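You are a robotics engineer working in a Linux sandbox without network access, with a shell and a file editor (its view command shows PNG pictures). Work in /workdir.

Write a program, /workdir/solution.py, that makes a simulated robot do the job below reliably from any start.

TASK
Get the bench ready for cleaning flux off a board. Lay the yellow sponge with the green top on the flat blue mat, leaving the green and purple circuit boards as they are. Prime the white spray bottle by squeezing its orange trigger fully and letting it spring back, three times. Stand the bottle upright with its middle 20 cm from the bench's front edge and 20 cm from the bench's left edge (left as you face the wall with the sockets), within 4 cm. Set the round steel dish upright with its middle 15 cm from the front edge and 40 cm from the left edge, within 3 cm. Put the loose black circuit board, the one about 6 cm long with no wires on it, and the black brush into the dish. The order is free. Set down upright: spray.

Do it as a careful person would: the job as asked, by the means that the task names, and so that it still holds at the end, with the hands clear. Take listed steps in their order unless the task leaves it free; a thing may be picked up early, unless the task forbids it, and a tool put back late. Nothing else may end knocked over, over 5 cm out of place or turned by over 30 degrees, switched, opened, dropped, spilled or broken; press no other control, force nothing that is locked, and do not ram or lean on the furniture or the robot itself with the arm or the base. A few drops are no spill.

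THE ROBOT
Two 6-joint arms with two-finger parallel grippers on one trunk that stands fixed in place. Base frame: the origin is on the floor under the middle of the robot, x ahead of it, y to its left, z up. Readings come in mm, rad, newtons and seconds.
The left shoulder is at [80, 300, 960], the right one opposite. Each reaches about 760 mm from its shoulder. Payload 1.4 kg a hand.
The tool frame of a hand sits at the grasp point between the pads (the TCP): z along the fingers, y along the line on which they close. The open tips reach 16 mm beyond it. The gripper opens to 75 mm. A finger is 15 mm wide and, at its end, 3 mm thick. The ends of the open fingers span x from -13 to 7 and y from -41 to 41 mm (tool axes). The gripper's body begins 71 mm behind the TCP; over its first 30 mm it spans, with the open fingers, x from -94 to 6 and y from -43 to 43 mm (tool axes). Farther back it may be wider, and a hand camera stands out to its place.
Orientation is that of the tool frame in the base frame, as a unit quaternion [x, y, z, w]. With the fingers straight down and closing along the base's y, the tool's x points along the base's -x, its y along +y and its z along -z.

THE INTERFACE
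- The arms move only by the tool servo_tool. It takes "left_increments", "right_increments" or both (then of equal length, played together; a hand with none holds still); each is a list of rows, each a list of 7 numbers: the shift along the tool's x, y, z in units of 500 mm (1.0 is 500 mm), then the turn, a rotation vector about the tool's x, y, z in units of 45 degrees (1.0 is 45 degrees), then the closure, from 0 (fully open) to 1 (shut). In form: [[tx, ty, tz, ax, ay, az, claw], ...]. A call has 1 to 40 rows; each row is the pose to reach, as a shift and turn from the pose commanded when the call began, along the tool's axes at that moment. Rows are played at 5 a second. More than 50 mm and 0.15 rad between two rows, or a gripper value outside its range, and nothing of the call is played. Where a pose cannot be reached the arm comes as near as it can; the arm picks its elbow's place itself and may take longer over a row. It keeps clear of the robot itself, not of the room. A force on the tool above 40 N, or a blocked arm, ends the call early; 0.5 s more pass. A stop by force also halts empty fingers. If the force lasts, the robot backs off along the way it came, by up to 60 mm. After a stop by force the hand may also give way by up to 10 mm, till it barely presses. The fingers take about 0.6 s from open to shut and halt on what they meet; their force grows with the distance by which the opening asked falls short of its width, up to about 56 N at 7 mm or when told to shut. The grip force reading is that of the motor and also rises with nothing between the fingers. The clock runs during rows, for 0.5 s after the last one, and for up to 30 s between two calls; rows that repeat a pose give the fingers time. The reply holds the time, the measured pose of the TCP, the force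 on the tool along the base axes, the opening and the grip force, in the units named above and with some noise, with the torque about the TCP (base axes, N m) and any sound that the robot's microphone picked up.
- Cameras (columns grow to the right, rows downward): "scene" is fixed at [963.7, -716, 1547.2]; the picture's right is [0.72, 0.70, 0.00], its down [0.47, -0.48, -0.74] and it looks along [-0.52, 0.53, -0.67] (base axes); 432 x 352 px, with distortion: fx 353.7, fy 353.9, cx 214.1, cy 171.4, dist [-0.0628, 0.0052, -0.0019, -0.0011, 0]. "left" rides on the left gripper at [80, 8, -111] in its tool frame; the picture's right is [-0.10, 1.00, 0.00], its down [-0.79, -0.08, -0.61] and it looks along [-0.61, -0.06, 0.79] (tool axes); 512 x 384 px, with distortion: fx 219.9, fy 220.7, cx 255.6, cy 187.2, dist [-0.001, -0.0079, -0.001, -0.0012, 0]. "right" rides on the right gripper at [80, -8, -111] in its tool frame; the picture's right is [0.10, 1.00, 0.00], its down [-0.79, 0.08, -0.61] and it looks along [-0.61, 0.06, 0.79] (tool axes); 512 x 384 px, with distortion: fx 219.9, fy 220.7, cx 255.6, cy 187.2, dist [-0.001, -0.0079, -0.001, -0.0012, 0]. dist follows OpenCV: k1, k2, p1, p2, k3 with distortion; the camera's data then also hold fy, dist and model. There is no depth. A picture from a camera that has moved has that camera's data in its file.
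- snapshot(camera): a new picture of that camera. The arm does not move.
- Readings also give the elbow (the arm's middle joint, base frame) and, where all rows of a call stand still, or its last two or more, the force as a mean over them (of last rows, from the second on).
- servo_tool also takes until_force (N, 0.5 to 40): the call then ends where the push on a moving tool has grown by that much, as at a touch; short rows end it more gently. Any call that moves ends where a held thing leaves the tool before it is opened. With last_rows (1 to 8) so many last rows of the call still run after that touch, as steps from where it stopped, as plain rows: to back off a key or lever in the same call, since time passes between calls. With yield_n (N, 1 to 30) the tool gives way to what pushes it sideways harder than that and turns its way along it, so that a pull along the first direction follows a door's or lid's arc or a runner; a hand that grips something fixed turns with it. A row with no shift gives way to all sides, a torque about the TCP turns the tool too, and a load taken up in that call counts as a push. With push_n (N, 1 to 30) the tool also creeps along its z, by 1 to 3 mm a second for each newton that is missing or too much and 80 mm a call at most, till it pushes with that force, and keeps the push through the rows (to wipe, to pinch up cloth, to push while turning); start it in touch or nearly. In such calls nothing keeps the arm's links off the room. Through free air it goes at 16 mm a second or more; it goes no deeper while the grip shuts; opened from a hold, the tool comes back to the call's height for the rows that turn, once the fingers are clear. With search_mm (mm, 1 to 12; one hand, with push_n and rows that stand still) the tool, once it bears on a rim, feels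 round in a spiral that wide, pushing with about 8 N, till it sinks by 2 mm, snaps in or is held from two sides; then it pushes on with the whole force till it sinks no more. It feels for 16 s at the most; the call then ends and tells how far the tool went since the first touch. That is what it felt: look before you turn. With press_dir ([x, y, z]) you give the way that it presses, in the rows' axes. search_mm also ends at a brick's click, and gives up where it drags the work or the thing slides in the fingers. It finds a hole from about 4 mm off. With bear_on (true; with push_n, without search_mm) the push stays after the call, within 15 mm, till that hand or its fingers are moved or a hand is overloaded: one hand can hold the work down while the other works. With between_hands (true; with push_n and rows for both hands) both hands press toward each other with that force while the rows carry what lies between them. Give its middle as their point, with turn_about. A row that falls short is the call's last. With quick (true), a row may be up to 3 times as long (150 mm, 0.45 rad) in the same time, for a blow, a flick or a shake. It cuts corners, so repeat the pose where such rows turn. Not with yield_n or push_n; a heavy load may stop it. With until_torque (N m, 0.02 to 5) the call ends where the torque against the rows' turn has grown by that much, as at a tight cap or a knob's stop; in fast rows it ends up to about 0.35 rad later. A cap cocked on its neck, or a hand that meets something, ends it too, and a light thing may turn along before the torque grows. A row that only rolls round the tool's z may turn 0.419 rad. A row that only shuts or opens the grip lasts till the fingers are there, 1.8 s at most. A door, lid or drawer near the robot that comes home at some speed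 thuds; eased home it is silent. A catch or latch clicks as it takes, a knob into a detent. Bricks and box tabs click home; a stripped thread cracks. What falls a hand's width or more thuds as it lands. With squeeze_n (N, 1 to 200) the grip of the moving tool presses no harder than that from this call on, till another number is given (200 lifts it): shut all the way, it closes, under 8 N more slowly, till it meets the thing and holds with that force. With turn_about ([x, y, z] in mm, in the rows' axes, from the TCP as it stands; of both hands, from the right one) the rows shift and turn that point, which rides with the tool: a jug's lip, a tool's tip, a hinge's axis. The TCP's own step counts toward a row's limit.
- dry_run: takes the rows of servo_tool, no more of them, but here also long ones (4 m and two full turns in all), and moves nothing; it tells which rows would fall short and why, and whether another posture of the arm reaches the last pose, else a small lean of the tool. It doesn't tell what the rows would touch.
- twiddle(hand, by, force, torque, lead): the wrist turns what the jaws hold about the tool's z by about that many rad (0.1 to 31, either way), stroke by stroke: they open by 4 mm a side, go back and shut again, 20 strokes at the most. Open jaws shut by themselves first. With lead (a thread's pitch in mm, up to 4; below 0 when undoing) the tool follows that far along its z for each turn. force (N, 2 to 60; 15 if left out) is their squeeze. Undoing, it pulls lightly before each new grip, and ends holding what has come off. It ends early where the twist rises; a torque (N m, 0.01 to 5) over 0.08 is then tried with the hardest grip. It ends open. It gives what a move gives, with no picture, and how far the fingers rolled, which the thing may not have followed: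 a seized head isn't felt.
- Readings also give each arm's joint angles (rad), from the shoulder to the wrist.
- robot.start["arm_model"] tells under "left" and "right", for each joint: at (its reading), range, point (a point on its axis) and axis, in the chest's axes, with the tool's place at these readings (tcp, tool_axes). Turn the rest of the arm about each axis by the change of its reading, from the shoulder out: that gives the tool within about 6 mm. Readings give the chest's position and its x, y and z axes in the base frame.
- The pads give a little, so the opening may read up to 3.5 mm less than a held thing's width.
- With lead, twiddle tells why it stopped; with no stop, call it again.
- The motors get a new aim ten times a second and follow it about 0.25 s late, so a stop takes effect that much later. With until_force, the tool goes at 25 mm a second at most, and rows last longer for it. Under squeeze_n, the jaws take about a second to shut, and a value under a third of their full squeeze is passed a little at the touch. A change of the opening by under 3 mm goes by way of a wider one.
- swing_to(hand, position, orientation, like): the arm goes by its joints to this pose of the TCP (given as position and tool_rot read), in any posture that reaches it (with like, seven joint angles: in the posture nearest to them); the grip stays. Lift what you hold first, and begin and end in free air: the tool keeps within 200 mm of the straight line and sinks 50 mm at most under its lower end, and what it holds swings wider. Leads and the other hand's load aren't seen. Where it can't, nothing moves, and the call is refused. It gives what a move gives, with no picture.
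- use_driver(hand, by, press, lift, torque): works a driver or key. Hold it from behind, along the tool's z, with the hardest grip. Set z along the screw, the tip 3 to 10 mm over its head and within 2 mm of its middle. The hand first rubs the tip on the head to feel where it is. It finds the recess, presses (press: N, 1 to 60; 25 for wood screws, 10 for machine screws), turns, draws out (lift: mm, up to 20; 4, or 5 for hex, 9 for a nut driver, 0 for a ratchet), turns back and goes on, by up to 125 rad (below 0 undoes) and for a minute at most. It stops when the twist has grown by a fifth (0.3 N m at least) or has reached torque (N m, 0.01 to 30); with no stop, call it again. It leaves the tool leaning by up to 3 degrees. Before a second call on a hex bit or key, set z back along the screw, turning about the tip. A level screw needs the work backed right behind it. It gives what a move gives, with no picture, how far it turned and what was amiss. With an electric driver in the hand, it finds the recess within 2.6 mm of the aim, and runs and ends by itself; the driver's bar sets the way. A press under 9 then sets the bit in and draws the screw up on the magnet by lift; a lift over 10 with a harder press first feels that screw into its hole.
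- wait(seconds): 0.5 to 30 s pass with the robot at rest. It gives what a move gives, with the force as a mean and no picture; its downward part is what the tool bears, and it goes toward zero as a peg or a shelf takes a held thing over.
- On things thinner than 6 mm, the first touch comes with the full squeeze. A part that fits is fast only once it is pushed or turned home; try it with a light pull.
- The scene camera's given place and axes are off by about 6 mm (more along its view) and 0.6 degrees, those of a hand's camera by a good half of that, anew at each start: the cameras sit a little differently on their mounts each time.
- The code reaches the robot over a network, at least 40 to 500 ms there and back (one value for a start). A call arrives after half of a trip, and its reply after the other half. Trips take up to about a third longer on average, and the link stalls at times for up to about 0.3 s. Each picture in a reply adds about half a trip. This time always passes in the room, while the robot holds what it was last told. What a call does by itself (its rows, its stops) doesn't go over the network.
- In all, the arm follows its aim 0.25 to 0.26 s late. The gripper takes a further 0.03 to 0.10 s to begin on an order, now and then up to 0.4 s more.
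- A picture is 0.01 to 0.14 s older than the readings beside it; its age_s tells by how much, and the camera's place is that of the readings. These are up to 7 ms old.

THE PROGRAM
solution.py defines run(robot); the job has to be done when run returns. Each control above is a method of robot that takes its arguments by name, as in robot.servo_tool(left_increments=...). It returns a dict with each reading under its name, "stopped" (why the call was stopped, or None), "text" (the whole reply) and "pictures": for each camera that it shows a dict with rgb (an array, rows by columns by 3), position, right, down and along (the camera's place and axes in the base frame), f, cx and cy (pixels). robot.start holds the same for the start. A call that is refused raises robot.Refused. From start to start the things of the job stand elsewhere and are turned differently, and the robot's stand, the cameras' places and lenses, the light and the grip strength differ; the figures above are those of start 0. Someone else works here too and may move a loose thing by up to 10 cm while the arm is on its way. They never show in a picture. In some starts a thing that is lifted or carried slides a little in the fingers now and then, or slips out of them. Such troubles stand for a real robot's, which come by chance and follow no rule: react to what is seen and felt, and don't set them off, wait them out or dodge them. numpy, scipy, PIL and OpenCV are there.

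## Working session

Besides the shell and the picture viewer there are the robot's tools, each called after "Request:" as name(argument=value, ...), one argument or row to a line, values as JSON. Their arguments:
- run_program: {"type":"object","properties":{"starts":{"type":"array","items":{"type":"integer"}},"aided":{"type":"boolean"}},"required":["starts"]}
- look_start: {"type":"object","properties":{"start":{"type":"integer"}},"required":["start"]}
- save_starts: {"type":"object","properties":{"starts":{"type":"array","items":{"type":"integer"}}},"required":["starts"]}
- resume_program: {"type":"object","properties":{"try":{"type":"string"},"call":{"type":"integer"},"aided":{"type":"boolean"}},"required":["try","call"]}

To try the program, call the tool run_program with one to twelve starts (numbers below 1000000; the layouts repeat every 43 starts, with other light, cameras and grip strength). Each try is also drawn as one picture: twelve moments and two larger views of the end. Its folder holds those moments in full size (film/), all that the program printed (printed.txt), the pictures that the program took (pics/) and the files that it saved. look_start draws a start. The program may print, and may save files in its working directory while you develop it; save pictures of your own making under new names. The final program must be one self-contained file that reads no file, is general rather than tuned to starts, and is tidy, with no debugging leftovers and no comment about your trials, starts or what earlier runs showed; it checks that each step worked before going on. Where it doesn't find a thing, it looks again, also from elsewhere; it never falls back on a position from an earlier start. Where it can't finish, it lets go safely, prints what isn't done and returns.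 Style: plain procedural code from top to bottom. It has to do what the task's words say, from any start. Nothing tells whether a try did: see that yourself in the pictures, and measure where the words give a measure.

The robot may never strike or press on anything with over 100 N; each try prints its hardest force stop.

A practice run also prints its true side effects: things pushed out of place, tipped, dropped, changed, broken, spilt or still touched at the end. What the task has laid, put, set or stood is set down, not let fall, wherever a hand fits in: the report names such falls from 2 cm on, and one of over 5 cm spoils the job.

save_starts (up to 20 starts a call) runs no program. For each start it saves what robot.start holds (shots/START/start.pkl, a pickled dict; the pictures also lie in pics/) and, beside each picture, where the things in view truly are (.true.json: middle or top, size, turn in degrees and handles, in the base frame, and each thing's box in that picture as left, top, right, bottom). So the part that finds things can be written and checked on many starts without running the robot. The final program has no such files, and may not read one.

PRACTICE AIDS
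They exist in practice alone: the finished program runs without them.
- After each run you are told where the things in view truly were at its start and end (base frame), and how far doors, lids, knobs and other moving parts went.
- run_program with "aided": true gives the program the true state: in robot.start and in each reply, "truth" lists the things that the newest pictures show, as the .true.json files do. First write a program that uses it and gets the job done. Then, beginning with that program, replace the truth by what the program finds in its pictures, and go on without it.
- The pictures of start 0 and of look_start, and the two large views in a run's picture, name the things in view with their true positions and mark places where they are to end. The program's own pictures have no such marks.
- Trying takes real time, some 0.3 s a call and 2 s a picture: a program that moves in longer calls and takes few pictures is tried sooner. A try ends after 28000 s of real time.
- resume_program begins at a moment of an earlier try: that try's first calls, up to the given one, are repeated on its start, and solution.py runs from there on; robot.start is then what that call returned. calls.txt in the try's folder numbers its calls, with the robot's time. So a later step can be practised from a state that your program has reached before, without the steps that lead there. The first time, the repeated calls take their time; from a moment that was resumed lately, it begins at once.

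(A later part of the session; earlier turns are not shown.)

```bash
cd /workdir; wc -l src/* dev/*; cat src/00_head* src/10_kin* src/20_move*
```

```text
      17 src/00_head.py
     123 src/10_kin.py
     193 src/20_move.py
     172 src/30_pic.py
     218 src/40_bench.py
     206 src/50_things.py
      64 src/60_view.py
     258 src/70_plan.py
     145 src/80_do.py
      72 src/90_main.py
    1853 dev/a.png
      42 dev/aid.py
    3826 dev/b.png
     112 dev/base.py
    3541 dev/cal1.pkl
      72 dev/cal1.py
      47 dev/cal2.py
      15 dev/cal3.py
      49 dev/cal4.py
       8 dev/common.py
      18 dev/e1.py
      24 dev/e2.py
      29 dev/e3.py
      29 dev/e4.py
      11 dev/e5.py
      11 dev/fake.py
      24 dev/geo.py
      12 dev/hist.py
      17 dev/kin0.py
      61 dev/lib.py
   12236 dev/m0.png
   11075 dev/m12.png
   11195 dev/m18.png
   11226 dev/m24.png
   11273 dev/m6.png
       1 dev/mk.sh
       7 dev/mont.py
      15 dev/o1.txt
      15 dev/o2.txt
      95 dev/plan.py
      40 dev/t.py
      21 dev/t2.py
      26 dev/t3.py
       9 dev/t4.py
      13 dev/t4b.py
       1 dev/tr.sh
   68517 total
"""Gets the bench ready for cleaning flux off a board. Lengths are in mm and angles in rad, in the base frame."""
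import cv2
import numpy as np
from scipy.ndimage import map_coordinates
from scipy.optimize import least_squares, minimize
from scipy.spatial.transform import Rotation

BENCH = 800.0
MAT_SIZE, MAT_TOP = np.array([260.0, 140.0]), BENCH + 4

# The room that each thing takes, as upright boxes with round corners: place along it, half length, half width, rounding, height.
SHAPES = {"bottle": [(0, 15, 0, 27, 140), (10, 35, 0, 17, 227)], "dish": [(0, 0, 0, 75, 43)], "sponge": [(0, 40, 25, 7, 35)],
          "board": [(0, 26, 14.5, 0, 13)], "brush": [(0, 68, 6, 0, 21)], "green": [(0, 35, 23, 0, 16)], "purple": [(0, 22, 16, 0, 8)]}

S = {}  # the robot, its last reply, what it was last told and all that has been measured


# ---------------------------------------------------------------- the arms

SIDE = {"left": -1.0, "right": 1.0}
Q_LOW = np.array([-2.583, -1.536, 0.035, -1.536, 0.035, -2.059])
Q_HIGH = np.array([3.019, 2.059, 3.054, 1.536, 3.107, 2.059])
UPPER_ARM, FOREARM, FOREARM_BEND = 264.0, np.hypot(245.0, 60.0), np.arctan2(60.0, 245.0)
WRIST = 74.0
TOOL = np.array([44.0, 0.0, 166.3])
DOWN = np.diag([-1.0, 1.0, -1.0])
UP = np.array([0.0, 0.0, 1.0])
OPEN = 75.0
FINGERTIPS = np.array([[6.0, -39.0, 16.0], [6.0, 39.0, 16.0]])
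HAND_OUTLINE = [np.array([[6, 37 * s, 16], [6, 41 * s, 16], [8, 60 * s, -55], [8, 63 * s, -74], [-45, 60 * s, -85], [-60, 35 * s, -71]], float)
                for s in (-1, 1)] + [np.array([[8, -60, -68], [8, 60, -68], [-30, 50, -140], [-30, -50, -140]], float)]

# What sets an arm apart from its readings: joint zeros, shift and tilt of its foot, turn and shift of its camera.
ARM_MEAN = np.array([0, 0.022, 0, 0.01, 0, 0, 0, 0, 0, 0, -0.02, 0, 0, 0, 0, 0, 0, 0])
ARM_SPREAD = np.array([0.012, 0.015, 0.015, 0.035, 0.035, 0.04, 8, 6, 4, 0.007, 0.007, 0.007] + [0.005] * 3 + [2.5] * 3)


def turn(axis, angle):
    """Rotation matrix (or a stack of them) about the base's x, y or z."""
    c, s = np.cos(angle), np.sin(angle)
    i, j = (axis + 1) % 3, (axis + 2) % 3
    R = np.zeros(np.shape(angle) + (3, 3))
    R[..., axis, axis], R[..., i, i], R[..., j, j], R[..., i, j], R[..., j, i] = 1, c, c, -s, s
    return R


def spin(vector):
    return Rotation.from_rotvec(vector).as_matrix()


def heading(angle):
    return turn(2, angle)[..., 0]


def grid(*ranges):
    """All combinations of the given values, as one array for each range."""
    return [values.ravel() for values in np.meshgrid(*ranges, indexing="ij")]


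def wrap(angle, period=2 * np.pi):
    return (angle + period / 2) % period - period / 2


def aim(azimuth, tilt, roll=0.0):
    """Tool axes with the fingers leaning from straight down toward the azimuth."""
    return turn(2, azimuth) @ turn(1, -tilt) @ DOWN @ turn(2, roll)


def foot(hand):
    return np.array([60.0, -300.0 * SIDE[hand], 960.0])


def chain(hand, q):
    """TCP, tool axes and points along the arm, for one set of joint angles or for many."""
    q, s = np.asarray(q), SIDE[hand]
    plane = turn(2, s * q[..., 0])
    lower = q[..., 1] + q[..., 2]
    elbow = foot(hand) + 20.0 * plane[..., 0] + UPPER_ARM * (plane @ turn(1, q[..., 1]))[..., 2]
    knuckle = elbow + FOREARM * (plane @ turn(1, lower - FOREARM_BEND))[..., 2]
    link = plane @ turn(1, lower + q[..., 3] - np.pi)
    wrist = knuckle - WRIST * link[..., 2]
    R = link @ turn(0, -s * (q[..., 4] - np.pi / 2)) @ turn(2, -s * q[..., 5]) @ DOWN
    points = [wrist, wrist + 48 * link[..., 0], (wrist + knuckle) / 2] + [knuckle + (elbow - knuckle) * k / 5 for k in range(6)]
    return wrist + R @ TOOL, R, np.stack(points, -2)


def sag(q):
    """How far the wrist gives under the weight of the hand."""
    bend = np.zeros(np.shape(q))
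    bend[..., 3] = -0.01 * np.sin(q[..., 1] + q[..., 2] + q[..., 3] - np.pi)
    return bend


def true_chain(hand, q, arm=None):
    """As chain, with the arm's measured errors put in."""
    arm = S["arm"][hand] if arm is None else arm
    p, R, points = chain(hand, np.asarray(q) + arm[:6] + sag(np.asarray(q)))
    tilt, origin = spin(arm[9:12]), foot(hand)
    return (p - origin) @ tilt.T + origin + arm[6:9], tilt @ R, (points - origin) @ tilt.T + origin + arm[6:9]


def angles(hand, p, R):
    """The inverse of chain, and by how much the arm could still stretch."""
    s = SIDE[hand]
    w = p - foot(hand) - R @ TOOL
    azimuth = np.arctan2(w[..., 1], w[..., 0])
    M = turn(2, -azimuth) @ R @ DOWN
    pitch = np.arctan2(M[..., 0, 2], M[..., 2, 2])
    r, z = np.hypot(w[..., 0], w[..., 1]) - 20.0 + WRIST * np.sin(pitch), w[..., 2] + WRIST * np.cos(pitch)
    span = np.hypot(r, z)
    bend = np.arccos(np.clip((span ** 2 - UPPER_ARM ** 2 - FOREARM ** 2) / (2 * UPPER_ARM * FOREARM), -1, 1))
    shoulder = np.arctan2(r, z) - np.arctan2(FOREARM * np.sin(bend), UPPER_ARM + FOREARM * np.cos(bend))
    elbow = bend + FOREARM_BEND
    q = [s * azimuth, shoulder, elbow, pitch + np.pi - shoulder - elbow,
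         np.pi / 2 + s * np.arcsin(np.clip(M[..., 1, 2], -1, 1)), -s * np.arctan2(M[..., 1, 0], M[..., 1, 1])]
    return np.stack(q, -1), UPPER_ARM + FOREARM - span


def solve(hand, p, R):
    """Joint readings that put the real hand at a pose, and the room that the arm has left there (below 0: none)."""
    arm = S["arm"][hand]
    tilt = spin(arm[9:12])
    q, stretch = angles(hand, foot(hand) + (p - foot(hand) - arm[6:9]) @ tilt, tilt.T @ R)
    q = q - arm[:6] - sag(q)
    return q, np.minimum(stretch, 150 * np.minimum(q - Q_LOW, Q_HIGH - q).min(-1))


def cramped(q):
    """Whether the arm is folded so far that it comes close to itself."""
    return (q[..., 1] < -0.55) | (q[..., 2] > 2.85)


def joints(hand):
    return np.delete(np.array(S["reply"][hand + "_joint angles"], float), 2)


def hand_pose(hand):
    return true_chain(hand, joints(hand))[:2]


# ---------------------------------------------------------------- moving

FRICTION = np.array([0.002, 0.010, 0.008, 0.006, 0.006, 0.005])  # by how much each joint trails its command


def hand_balls(width):
    """The hand as balls (x, y, z, radius) in the tool frame."""
    balls = [(x, y, -88, 22) for x in (-12, -44, -76) for y in (-28, 0, 28)]
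    balls += [(-44, 0, -125, 36), (82, 0, -115, 19), (45, 0, -125, 12), (10, 0, -135, 12)]
    for s in (-1, 1):
        y = s * width / 2
        balls += [(3, y + 2 * s, 12, 4), (-1, y + 3 * s, 3, 6), (-6, y + 4 * s, -10, 10), (-12, y + 7 * s, -28, 15),
                  (-8, y + 11 * s, -58, 18), (-38, y + 9 * s, -55, 18), (-70, y + 9 * s, -72, 22)]
    return np.array(balls, float)


def outside(points, pose, shape):
    """How far points lie outside a rounded box, seen from above."""
    along, half_length, half_width, rounding = shape[:4]
    local = np.abs((points[..., :2] - pose[:2]) @ turn(2, pose[2])[:2, :2] - [along, 0]) - [half_length, half_width]
    return np.linalg.norm(np.maximum(local, 0), axis=-1) + np.minimum(local.max(-1), 0) - rounding


def gaps(points, but=None, ground=True):
    """Distance of points from the things, the bench, the tools along its back and the robot's own plate."""
    z = points[..., 2]
    gap = np.maximum(points[..., 0] - 165, z - 915)
    if ground:
        gap = np.minimum(gap, z - BENCH)
    if "bench" in S:
        gap = np.minimum(gap, np.maximum(435 - (points[..., :2] - S["bench"][:2]) @ heading(S["bench"][2])[:2], z - BENCH - 55))
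    for name, pose in S["things"].items():
        for shape in SHAPES[name] if name != but else []:
            out, up = outside(points, pose, shape), z - BENCH - shape[4]
            if name == "dish" and but in ("board", "brush"):
                out = np.abs(out + 2) - 2
            gap = np.minimum(gap, np.hypot(np.maximum(out, 0), np.maximum(up, 0)) + np.minimum(np.maximum(out, up), 0))
    return gap


def clearance(hand, q, width=OPEN, at=None):
    """The least distance of arm and hand from everything else; at a thing, its fingers may come down to the bench."""
    p, R, arm = true_chain(hand, q)
    balls = hand_balls(width)
    points = p[..., None, :] + balls[:, :3] @ np.swapaxes(R, -1, -2)
    gap = np.minimum(gaps(points, at, False), points[..., 2] - BENCH + 50.0 * (balls[:, 2] > -40) * (at is not None)) - balls[:, 3]
    return np.minimum(gap.min(-1), gaps(arm).min(-1) - 42)


def route(hand, start, goal, margin):
    """Joint angles to pass through so that the arm keeps clear of things, or None."""
    ends = clearance(hand, np.array([start, goal]))

    def free(a, b):
        q = np.linspace(a, b, int(np.abs(b - a).max() / 0.03) + 2)
        need = np.minimum(ends[0] - 1 + 100 * np.abs(q - start).max(1), ends[1] - 1 + 100 * np.abs(q - goal).max(1))
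        return (clearance(hand, q) >= np.minimum(need, margin)).all()

    if free(start, goal):
        return [start, goal]
    rng = np.random.default_rng(0)
    low, high = np.maximum(Q_LOW + 0.05, [-1.3, -0.55, 0.5, -2, 0, -3]), np.minimum(Q_HIGH - 0.05, [1.3, 3, 2.4, 2, 4, 3])
    trees = [[[start]], [[goal]]]
    for k in range(4000):
        mine, other = trees[k % 2], trees[1 - k % 2]
        branch = mine[rng.integers(len(mine))]
        q = np.clip(branch[-1] + rng.normal(0, rng.choice([0.1, 0.3]), 6), low, high)
        if not free(branch[-1], q):
            continue
        mine.append(branch + [q])
        near = min(other, key=lambda path: np.abs(path[-1] - q).sum())
        if free(q, near[-1]):
            whole = mine[-1] + near[::-1] if k % 2 == 0 else near + mine[-1][::-1]
            way, i = [start], 0
            while i < len(whole) - 1:
                i = next(j for j in range(len(whole) - 1, i, -1) if j == i + 1 or free(whole[i], whole[j]))
                way.append(whole[i])
            return way
    return None


def follow(hand, path, **options):
    """Plays joint angles as rows, leading each joint by its friction. Tells whether they ran to their end."""
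    state = S[hand]
    for first in range(0, len(path), 30):
        p0, R0 = state["told"]
        poses = [state["told"]]
        for q in path[first:first + 30]:
            state["lead"] = np.clip(state["lead"] + 2 * (q - state["aim"]), -FRICTION, FRICTION)
            state["aim"] = q
            poses += between(poses[-1], chain(hand, q + state["lead"] + state["trim"])[:2], 49, 0.148)
        rows = [[*(R0.T @ (p - p0) / 500).tolist(), *(Rotation.from_matrix(R0.T @ R).as_rotvec() * 4 / np.pi).tolist(), state["grip"]]
                for p, R in poses[1:41]]
        S["reply"] = S["robot"].servo_tool(**{hand + "_increments": rows}, **options)
        state["told"] = poses[len(rows)]
        if S["reply"]["stopped"]:
            report("stopped:", S["reply"]["stopped"])  # debug
            go_on_from(hand, joints(hand))
            return False
    return True


def go_on_from(hand, q):
    S[hand].update(aim=q, told=chain(hand, q)[:2], lead=np.zeros(6), trim=np.zeros(6))


def swing(hand, q):
    """Commands a pose close by outright, so that the steps which follow start from a known one."""
    p, R, _ = chain(hand, q)
    try:
        S["reply"] = S["robot"].swing_to(hand=hand, position=p.tolist(), orientation=Rotation.from_matrix(R).as_quat().tolist(),
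                                         like=np.insert(q, 2, 0).tolist())
    except S["robot"].Refused:
        q = joints(hand)
    go_on_from(hand, q)


def between(a, b, step, swing):
    """Poses on the straight way from a to b, without a."""
    twist = Rotation.from_matrix(a[1].T @ b[1]).as_rotvec()
    count = int(max(np.linalg.norm(b[0] - a[0]) / step, np.linalg.norm(twist) / swing)) + 1
    return [(a[0] + (b[0] - a[0]) * k / count, a[1] @ spin(twist * k / count)) for k in range(1, count + 1)]


def aimed(hand):
    return true_chain(hand, S[hand]["aim"])[:2]


def straight(hand, p, R=None, step=20.0, **options):
    """Moves the real hand along a straight line."""
    now = aimed(hand)
    path = [solve(hand, *pose)[0] for pose in between(now, (p, now[1] if R is None else R), step, step / 250)]
    return follow(hand, path + path[-1:], **options)


def joint_path(hand, way, step):
    path = []
    for a, b in zip(way, way[1:]):
        p, R, _ = chain(hand, np.linspace(a, b, 21))
        swing = Rotation.from_matrix(np.swapaxes(R[:-1], 1, 2) @ R[1:]).magnitude()
        count = int(20 * max(np.linalg.norm(np.diff(p, axis=0), axis=1).max(), 330 * swing.max()) / step) + 1
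        path += list(np.linspace(a, b, count + 1)[1:]) + [b]
    return path


def travel(hand, q):
    """Takes the empty hand to these joint angles, round whatever stands in the way."""
    way = route(hand, S[hand]["aim"], q, 45.0) or route(hand, S[hand]["aim"], q, 15.0)
    if way is None:
        return False
    S[hand]["trim"] = np.zeros(6)
    if not follow(hand, joint_path(hand, way, 36.0) + [q]):
        return False
    if np.abs(joints(hand) - q).max() > 0.05:
        swing(hand, q)
    return np.abs(joints(hand) - q).max() < 0.08


def settle(hand, within=1.5, tries=4):
    """Adds to the command until the soft joints have brought the hand where it is aimed."""
    state = S[hand]
    for _ in range(tries):
        (p, R), (wanted_p, wanted_R) = hand_pose(hand), aimed(hand)
        if np.linalg.norm(p - wanted_p) < within and Rotation.from_matrix(R.T @ wanted_R).magnitude() < within / 80:
            break
        state["trim"] = np.clip(state["trim"] + state["aim"] - joints(hand), -0.12, 0.12)
        follow(hand, [state["aim"]] * 2)


def set_grip(hand, width, rows=4, **options):
    """Asks for an opening, with the arm at rest, and gives the opening that is reached."""
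    S[hand]["grip"] = float(np.clip(1 - width / OPEN, 0, 1))
    follow(hand, [S[hand]["aim"]] * rows, **options)
    return S["reply"][hand + "_grip_width"]


def park(hand):
    """Folds the arm away to its own side, clear of the bench and of the scene camera's view."""
    s = SIDE[hand]
    q = angles(hand, np.array([200.0, -s * 420, 1060]), aim(-s * 0.7, 0.35))[0]
    return np.abs(joints(hand) - q).max() < 0.05 or travel(hand, q)


def begin(robot):
    S.clear()
    S.update({"robot": robot, "reply": robot.start, "arm": {hand: ARM_MEAN.copy() for hand in SIDE}, "scene": np.zeros(6),
              "eye": np.array(robot.start["pictures"]["scene"]["position"], float), "mount": {}, "things": {}, "seen": set(), "squeezes": 0, "misses": {}, "detours": {}})
    for hand in SIDE:
        S[hand] = {"grip": 0.0}
        go_on_from(hand, joints(hand))
        make_view(hand, robot.start["pictures"][hand])
```

```bash
cd /workdir; cat src/30_pic* src/40_bench*
```

```text
# ---------------------------------------------------------------- pictures


def camera_axes(picture):
    u, _, v = np.linalg.svd(np.array([picture["right"], picture["down"], picture["along"]], float).T)
    return u @ v


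def make_view(name, picture):
    """A picture with its lens and its camera's given place; a hand's camera is placed in the tool frame."""
    view = {"name": name, "rgb": picture["rgb"].astype(np.float32), "dist": np.array(picture.get("dist", np.zeros(5)), float),
            "K": np.array([[picture["f"], 0, picture["cx"]], [0, picture.get("fy", picture["f"]), picture["cy"]], [0, 0, 1]])}
    place, axes = np.array(picture["position"], float), camera_axes(picture)
    if name in SIDE:
        if name not in S["mount"]:
            p, R, _ = chain(name, joints(name))
            S["mount"][name] = R.T @ (place - p), R.T @ axes
        R = axes @ S["mount"][name][1].T
        view["q"] = angles(name, place - R @ S["mount"][name][0], R)[0]
        place, axes = S["mount"][name]
    view["given"] = place, axes
    view["place"], view["axes"] = camera_pose(view)
    view["covered"] = robot_in(view)
    return view


def robot_in(view):
    """Which pixels show the robot's own arms and hands."""
    covered = np.zeros(view["rgb"].shape[:2], np.uint8)
    for hand in SIDE:
        p, R, arm = true_chain(hand, view["q"] if hand == view["name"] else joints(hand))
        balls = hand_balls(S["reply"][hand + "_grip_width"])
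        points, radii = np.vstack([p + balls[:, :3] @ R.T, arm]), np.r_[balls[:, 3] + 4, np.full(len(arm), 40)]
        if hand == view["name"]:
            inward = np.array([0, (OPEN - S["reply"][hand + "_grip_width"]) / 2, 0])
            for outline, shift in zip(HAND_OUTLINE, (inward, -inward, 0)):
                cv2.fillPoly(covered, [np.round(project(view, p + (outline + shift) @ R.T)).astype(np.int32)], 1)
            covered = grown(covered, 13).astype(np.uint8)
            continue
        depths = (points - view["place"]) @ view["axes"][:, 2]
        for pixel, radius, depth in zip(np.round(project(view, points)).astype(int), radii, depths):
            if depth > radius:
                cv2.circle(covered, tuple(pixel.tolist()), int(view["K"][0, 0] * radius / depth) + 1, 1, -1)
    return covered > 0


def look(name):
    return make_view(name, S["robot"].snapshot(camera=name)["pictures"][name])


def camera_pose(view, error=None):
    place, axes = view["given"]
    if view["name"] == "scene":
        error = S["scene"] if error is None else error
        return place + axes @ error[3:], axes @ spin(error[:3])
    error = S["arm"][view["name"]] if error is None else error
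    p, R, _ = true_chain(view["name"], view["q"], error)
    return p + R @ (place + error[15:18]), R @ axes @ spin(error[12:15])


def project(view, points):
    """Pixels of points in space; what lies behind the camera comes out far outside the picture."""
    X = (np.asarray(points, float) - view["place"]) @ view["axes"]
    depth = np.maximum(X[..., 2], 1e-3)
    x, y = X[..., 0] / depth, X[..., 1] / depth
    k1, k2, p1, p2, k3 = view["dist"]
    r2 = np.minimum(x * x + y * y, 2.5)
    gain = 1 + k1 * r2 + k2 * r2 ** 2 + k3 * r2 ** 3
    tame = x * x + y * y < 2.5
    u = x * gain + tame * (2 * p1 * x * y + p2 * (r2 + 2 * x * x))
    v = y * gain + tame * (p1 * (r2 + 2 * y * y) + 2 * p2 * x * y)
    K = view["K"]
    return np.clip(np.stack([K[0, 0] * u + K[0, 2], K[1, 1] * v + K[1, 2]], -1), -9999, 9999)


def rays(view, pixels):
    """Lines of sight of pixels, in the camera's axes, with depth 1."""
    flat = cv2.undistortPoints(np.asarray(pixels, float).reshape(-1, 1, 2), view["K"], view["dist"]).reshape(-1, 2)
    return np.c_[flat, np.ones(len(flat))]


def on_level(view, pixels, z):
    d = rays(view, pixels) @ view["axes"].T
    return view["place"] + d * ((z - view["place"][2]) / np.minimum(d[:, 2], -1e-3))[:, None]


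def sample(image, pixels):
    at = [pixels[..., 1], pixels[..., 0]]
    if image.ndim == 2:
        return map_coordinates(image, at, order=1, mode="nearest")
    return np.stack([map_coordinates(image[..., k], at, order=1, mode="nearest") for k in range(3)], -1)


def in_sight(view, pixels):
    """Which pixels lie in the picture and are not covered."""
    rows, columns = view["rgb"].shape[:2]
    u, v = np.round(pixels[..., 0]).astype(int), np.round(pixels[..., 1]).astype(int)
    inside = (u >= 1) & (u < columns - 1) & (v >= 1) & (v < rows - 1)
    return inside & ~view["covered"][np.clip(v, 0, rows - 1), np.clip(u, 0, columns - 1)]


def top_view(view, z, low, high, step):
    """The picture laid on a level plane: colours, which of them are seen, and each one's place. Rows run along x."""
    x, y = np.meshgrid(np.arange(low[0], high[0], step), np.arange(low[1], high[1], step), indexing="ij")
    places = np.stack([x, y, np.full(x.shape, z)], -1)
    pixels = project(view, places)
    return sample(view["rgb"], pixels), in_sight(view, pixels), places


def blobs(mask, least):
    """The connected parts of a mask, the largest first."""
    count, labels, stats, _ = cv2.connectedComponentsWithStats(mask.astype(np.uint8))
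    order = 1 + np.argsort(-stats[1:, 4])
    return [labels == k for k in order if stats[k, 4] >= least]


def opened(mask, size):
    return cv2.morphologyEx(mask.astype(np.uint8), cv2.MORPH_OPEN, np.ones((size, size), np.uint8)) > 0


def closed(mask, size):
    return cv2.morphologyEx(mask.astype(np.uint8), cv2.MORPH_CLOSE, np.ones((size, size), np.uint8)) > 0


def grown(mask, size):
    return cv2.dilate(mask.astype(np.uint8), np.ones((size, size), np.uint8)) > 0


def box_of(points):
    """Middle and direction (x, y, yaw) of the smallest rectangle round points, and its length and width."""
    (x, y), (a, b), angle = cv2.minAreaRect(np.ascontiguousarray(points[:, :2], np.float32))
    yaw = np.radians(angle) + (np.pi / 2 if b > a else 0)
    return np.array([x, y, wrap(yaw, np.pi)]), max(a, b), min(a, b)


def corners(pose, size, z):
    signs = np.array([[1, 1], [-1, 1], [-1, -1], [1, -1]])
    return np.c_[pose[:2] + (signs * size / 2) @ turn(2, pose[2])[:2, :2].T, np.full(4, z)]


def edge_points(view, image, a, b, inner, reach, count=12):
    """Pixels near the line from a to b where the image brightens most sharply on the way out from the inner point."""
    line = np.linspace(a, b, count + 2)[1:-1]
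    along = (b - a) / np.linalg.norm(b - a)
    outward = np.cross(along, UP) * np.sign(np.cross(along, UP) @ (a - inner))
    middle = project(view, line)
    tangent = project(view, line + along) - middle
    normal = tangent[:, ::-1] * [1, -1] / (np.linalg.norm(tangent, axis=1)[:, None] + 1e-9)
    normal *= np.sign((normal * (project(view, line + outward) - middle)).sum(1))[:, None]
    steps = np.arange(-reach - 1.5, reach + 1.6, 0.25)
    across = middle[:, None] + steps[:, None] * normal[:, None]
    slope = 4 * np.gradient(sample(image, across), axis=1)
    found = []
    for k in np.flatnonzero(in_sight(view, across).all(1)):
        j = slope[k].argmax()
        if 6 <= j < len(steps) - 6 and slope[k, j] > 6:
            weight = np.maximum(slope[k, j - 5:j + 6] - 0.4 * slope[k, j], 0)
            found.append(weight @ across[k, j - 5:j + 6] / weight.sum())
    return np.reshape(found, (-1, 2))


def hue_of(rgb):
    """Hue (degrees), saturation and brightness."""
    hsv = cv2.cvtColor(np.ascontiguousarray(rgb, np.float32), cv2.COLOR_RGB2HSV)
    return hsv[..., 0], hsv[..., 1], hsv[..., 2]


def mat_blue(rgb):
    hue, saturation, value = hue_of(rgb)
    return (hue > 180) & (hue < 228) & (saturation > 0.16) & (value > 45)


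# ---------------------------------------------------------------- the bench, the mat and the arms' errors


def find_mat(view):
    """The mat's middle and direction, or None."""
    rgb, seen, places = top_view(view, MAT_TOP, (250, -600), (1000, 600), 2.0)
    for blob in blobs(opened(mat_blue(rgb) & seen, 5), 3000):
        pose, length, width = box_of(places[blob])
        if abs(length - MAT_SIZE[0]) < 25 and abs(width - MAT_SIZE[1]) < 25:
            return pose
    return None


def rim_strength(view, places, outward):
    """How much places look like the bench's dark rim, and which of them are seen."""
    gray = np.log(view["rgb"].mean(2) + 10)
    inside, on, outside = [sample(gray, project(view, places + k * outward)) for k in (-7, 0, 7)]
    sharp = np.abs(inside + outside - 2 * on) + 0.5 * np.abs(inside - outside)
    seen = in_sight(view, project(view, places))
    return np.minimum(sharp * (inside > on), 0.35) * seen, seen


def find_front(view, mat):
    """A point on the bench's front edge, just left of the mat, and the direction toward the bench's back; or None."""
    best, found = 0.1, None
    for yaw in np.radians(np.arange(-12, 12.1, 0.5)):
        back, left = heading(yaw), heading(yaw + np.pi / 2)
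        starts = np.r_[mat[:2], BENCH] + 150 * left - np.arange(100, mat[0] - 200, 2.0)[:, None] * back
        strength, seen = rim_strength(view, starts[:, None] - np.linspace(0, 750, 90)[:, None] * left, -back)
        score = strength.sum(1) / np.maximum(seen.sum(1), 45)
        if score.max() > best:
            best, found = score.max(), np.r_[starts[score.argmax(), :2], yaw]
    return found


def find_corner(views):
    """Where the front edge ends and a second edge runs back from it, in all views together; or None."""
    back, left = heading(S["bench"][2]), heading(S["bench"][2] + np.pi / 2)
    starts = on_bench(0, 100) + np.arange(0, 700, 2.0)[:, None] * left
    front = np.sum([rim_strength(view, starts, -back) for view in views], 0)
    front = front[0] / np.maximum(front[1], 1)
    side = np.sum([rim_strength(view, starts[:, None] + np.linspace(5, 400, 60)[:, None] * back, left) for view in views], (0, 3))
    side = side[0] / np.maximum(side[1], 60)
    score = [side[k] * (front[k - 30:k].mean() - front[k:k + 30].mean()) for k in range(30, len(starts) - 30)]
    return np.r_[starts[30 + np.argmax(score), :2], S["bench"][2]] if max(score) > 0.005 else None


def on_bench(from_front, from_left, bench=None):
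    bench = S["bench"] if bench is None else bench
    return np.r_[bench[:2], BENCH] + from_front * heading(bench[2]) + from_left * heading(bench[2] - np.pi / 2)


def guide_lines(mat, bench, eye):
    """The mat's four edges as they stand out against the bench from the eye, and the bench's front and left edge."""
    a = corners(mat, MAT_SIZE, MAT_TOP)
    lines = np.stack([a, np.roll(a, -1, 0)], 1)
    middles = lines.mean(1)
    lines[((middles - a.mean(0)) * (eye - middles))[:, :2].sum(1) > 0, :, 2] = BENCH + 1
    ends = [on_bench(0, 1000, bench), on_bench(0, 0, bench), on_bench(450, 0, bench)]
    return np.concatenate([lines, [ends[:2], ends[1:]]])


def trace_guides(view, reach):
    """For each guide line, the lines of sight to points on it."""
    smooth = cv2.GaussianBlur(view["rgb"], (0, 0), 0.6)
    lines = guide_lines(S["mat"], S["bench"], view["place"])
    inner = np.r_[S["mat"][:2], BENCH]
    found = [edge_points(view, smooth[..., 0], a, b, inner, reach) for a, b in lines[:4]]
    found += [edge_points(view, -smooth.mean(2), a, b, inner, reach, 24) for a, b in lines[4:]]
    return [rays(view, pixels) if len(pixels) >= 3 else np.zeros((0, 3)) for pixels in found]


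def find_fingertips(views):
    """Lines of sight to the two open fingertips, which stay dark in all pictures of a hand's camera."""
    bright = np.sort([view["rgb"].mean(2) for view in views], 0)[-2:].mean(0)
    rows, columns = bright.shape
    band = bright[int(0.36 * rows):int(0.55 * rows), int(0.3 * columns):int(0.7 * columns)]
    level = 0.55 * np.percentile(band, 8) + 0.45 * np.percentile(band, 60)
    place, axes = views[0]["given"]
    own = dict(views[0], place=place, axes=axes)
    tips = []
    for u, v in np.round(project(own, FINGERTIPS)).astype(int):
        patch = cv2.resize(bright[v - 12:v + 12, u - 12:u + 12], None, fx=4, fy=4, interpolation=cv2.INTER_LINEAR)
        dark = blobs(patch < level, 100)
        if not dark:
            tips.append([u, v])
            continue
        row, column = np.nonzero(dark[0])
        tips.append([u - 12.375 + column[row < row.min() + 8].mean() / 4, v - 12.5 + row.min() / 4])
    return rays(own, tips)


def adjust(views, tips, misfit):
    """Finds the errors of arms and cameras and the places of mat and bench that fit all views best."""
    start = np.concatenate([S["arm"]["left"], S["arm"]["right"], S["scene"], S["mat"], S["bench"]])
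    mean = np.concatenate([ARM_MEAN, ARM_MEAN, np.zeros(6), S["mat"], S["bench"]])
    spread = np.concatenate([ARM_SPREAD, ARM_SPREAD, [0.007] * 3 + [3, 3, 6], [30, 30, 0.1] * 2])
    part = {"left": slice(0, 18), "right": slice(18, 36), "scene": slice(36, 42)}
    known = {}

    def residuals(scaled):
        x = mean + scaled * spread
        out = []
        for k, view in enumerate(views):
            error = x[part[view["name"]]]
            key = (k, error.tobytes(), x[42:].tobytes())
            if key not in known:
                off = misfit(view, *camera_pose(view, error), x[42:45], x[45:48])
                known[key] = off / (1 + off ** 2) ** 0.3
            out.append(known[key])
        for hand, sight in tips.items():
            error, (place, axes) = x[part[hand]], S["mount"][hand]
            X = (FINGERTIPS - place - error[15:18]) @ axes @ spin(error[12:15])
            out.append(500 * (X / X[:, 2:] - sight)[:, :2].ravel())
        return np.concatenate(out + [scaled])

    x = mean + spread * least_squares(residuals, (start - mean) / spread, ftol=1e-4, max_nfev=20).x
    S["arm"], S["scene"], S["mat"], S["bench"] = {"left": x[:18], "right": x[18:36]}, x[36:42], x[42:45], x[45:48]
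    for view in views:
        view["place"], view["axes"] = camera_pose(view)


def guide_misfit(view, place, axes, mat, bench):
    """How far (pixels) the traced points lie from their guide lines."""
    lines = guide_lines(mat, bench, view["place"])
    normals = np.cross(lines[:, 0] - place, lines[:, 1] - place) @ axes
    normals *= view["K"][0, 0] / np.hypot(normals[:, 0], normals[:, 1])[:, None]
    return np.concatenate([sights @ normal for sights, normal in zip(view["guides"], normals)])


def patch_misfit(view, place, axes, mat, bench):
    """How far (in steps of 4 pixels) the outline of the blue patch lies from that of the mat."""
    X = (corners(mat, MAT_SIZE, MAT_TOP) - place) @ axes
    ways = turn(2, np.arange(4) * np.pi / 4)[:, :2, 0].T
    wanted, found = X[:, :2] / X[:, 2:] @ ways, view["patch"][:, :2] @ ways
    return np.r_[wanted.max(0) - found.max(0), wanted.min(0) - found.min(0)] * view["K"][0, 0] / 4


def calibrate(scene, views):
    """Fits the errors of arms and cameras to views of the mat and the bench's edges. Tells whether that worked."""
    tips = {hand: find_fingertips([view for view in views if view["name"] == hand]) for hand in SIDE}
    views = [scene] + views
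    whole = []
    for view in views:
        view["place"], view["axes"] = camera_pose(view)
        outline = project(view, corners(S["mat"], MAT_SIZE, MAT_TOP))
        near = cv2.fillPoly(np.zeros(view["rgb"].shape[:2], np.uint8), [np.round(outline).astype(np.int32)], 1) > 0
        parts = [blob for blob in blobs(opened(mat_blue(view["rgb"]), 3), near.sum() / 3) if (blob & near).any()]
        if parts and in_sight(view, outline).all():
            view["patch"] = rays(view, np.argwhere(parts[0])[:, ::-1])
            whole.append(view)
    adjust(whole, tips, patch_misfit)
    for reach, edges in ((8, 5), (4, 5), (3, 6)):
        if edges == 6:
            corner = find_corner(views)
            if corner is None:
                return False
            S["bench"] = corner
        for view in views:
            view["place"], view["axes"] = camera_pose(view)
            view["guides"] = trace_guides(view, min(reach, 4) if view is scene else reach)[:edges]
        adjust(views, tips, guide_misfit)
    for hand in SIDE:
        off = np.concatenate([guide_misfit(v, v["place"], v["axes"], S["mat"], S["bench"]) for v in views if v["name"] == hand])
        report("calibration", hand, len(off), np.median(np.abs(off)).round(2), np.percentile(np.abs(off), 90).round(2))  # debug
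        if len(off) < 120 or np.median(np.abs(off)) > 0.8:
            return False
    return True


def survey_poses(hand, blank, seed):
    """Joint angles, far apart from each other, from which the hand's camera sees the whole mat or the bench's front."""
    rng = np.random.default_rng(seed)
    mat = corners(S["mat"], MAT_SIZE + 10, MAT_TOP)
    front = np.array([on_bench(0, k) for k in ((-230, -100, 30) if hand == "left" else (400, 550, 700))])
    pools = [[], []]
    for _ in range(6000):
        p = rng.uniform([230, foot(hand)[1] - 330, 870], [680, foot(hand)[1] + 200 + 130 * (hand == "right"), 1050])
        R = aim(rng.uniform(-1.2, 1.2), rng.uniform(-0.1, 1.1), rng.uniform(-1.3, 1.3))
        q, room = solve(hand, p, R)
        if room < 10 or R[2, 2] > -0.4 or cramped(q):
            continue
        view = dict(blank, q=q)
        view["place"], view["axes"] = camera_pose(view)
        for pool, marks in zip(pools, (mat, front)):
            X = (marks - view["place"]) @ view["axes"]
            u, v = X[:, 0] / np.maximum(X[:, 2], 1), X[:, 1] / np.maximum(X[:, 2], 1)
            framed = (X[:, 2] > 50) & (X[:, 2] < 600) & (np.abs(u) < 1.0) & (v > -0.72) & (v < -0.2 + 0.7 * np.maximum(np.abs(u) - 0.3, 0))
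            if framed.all() and len(pool) < 60 and clearance(hand, q) > 45 and not hidden(view["place"], marks):
                pool.append(q)
    chosen = []
    for pool, count in zip(pools, (5, 3)):
        for _ in range(min(count, len(pool))):
            chosen.append(max(pool, key=lambda q: min([np.abs(q - other).sum() for other in chosen], default=q[1])))
    return sorted(chosen, key=lambda q: q[5])


def hidden(eye, marks):
    """Whether the bottle stands between the eye and any of the marks."""
    if "bottle" not in S["things"]:
        return False
    way = np.linspace(eye, np.vstack([marks, marks.mean(0)]), 40).reshape(-1, 3)
    return ((np.linalg.norm(way[:, :2] - S["things"]["bottle"][:2], axis=1) < 60) & (way[:, 2] < BENCH + 235)).any()


def survey(seed):
    """Both hands look at the mat and the bench's edges, and the errors of arms and cameras are fitted to that."""
    views = []
    for hand in SIDE:
        own = [look(hand)]
        for q in survey_poses(hand, own[0], seed):
            if travel(hand, q):
                own.append(look(hand))
        park(hand)
        views += own
    return calibrate(look("scene"), views)
```

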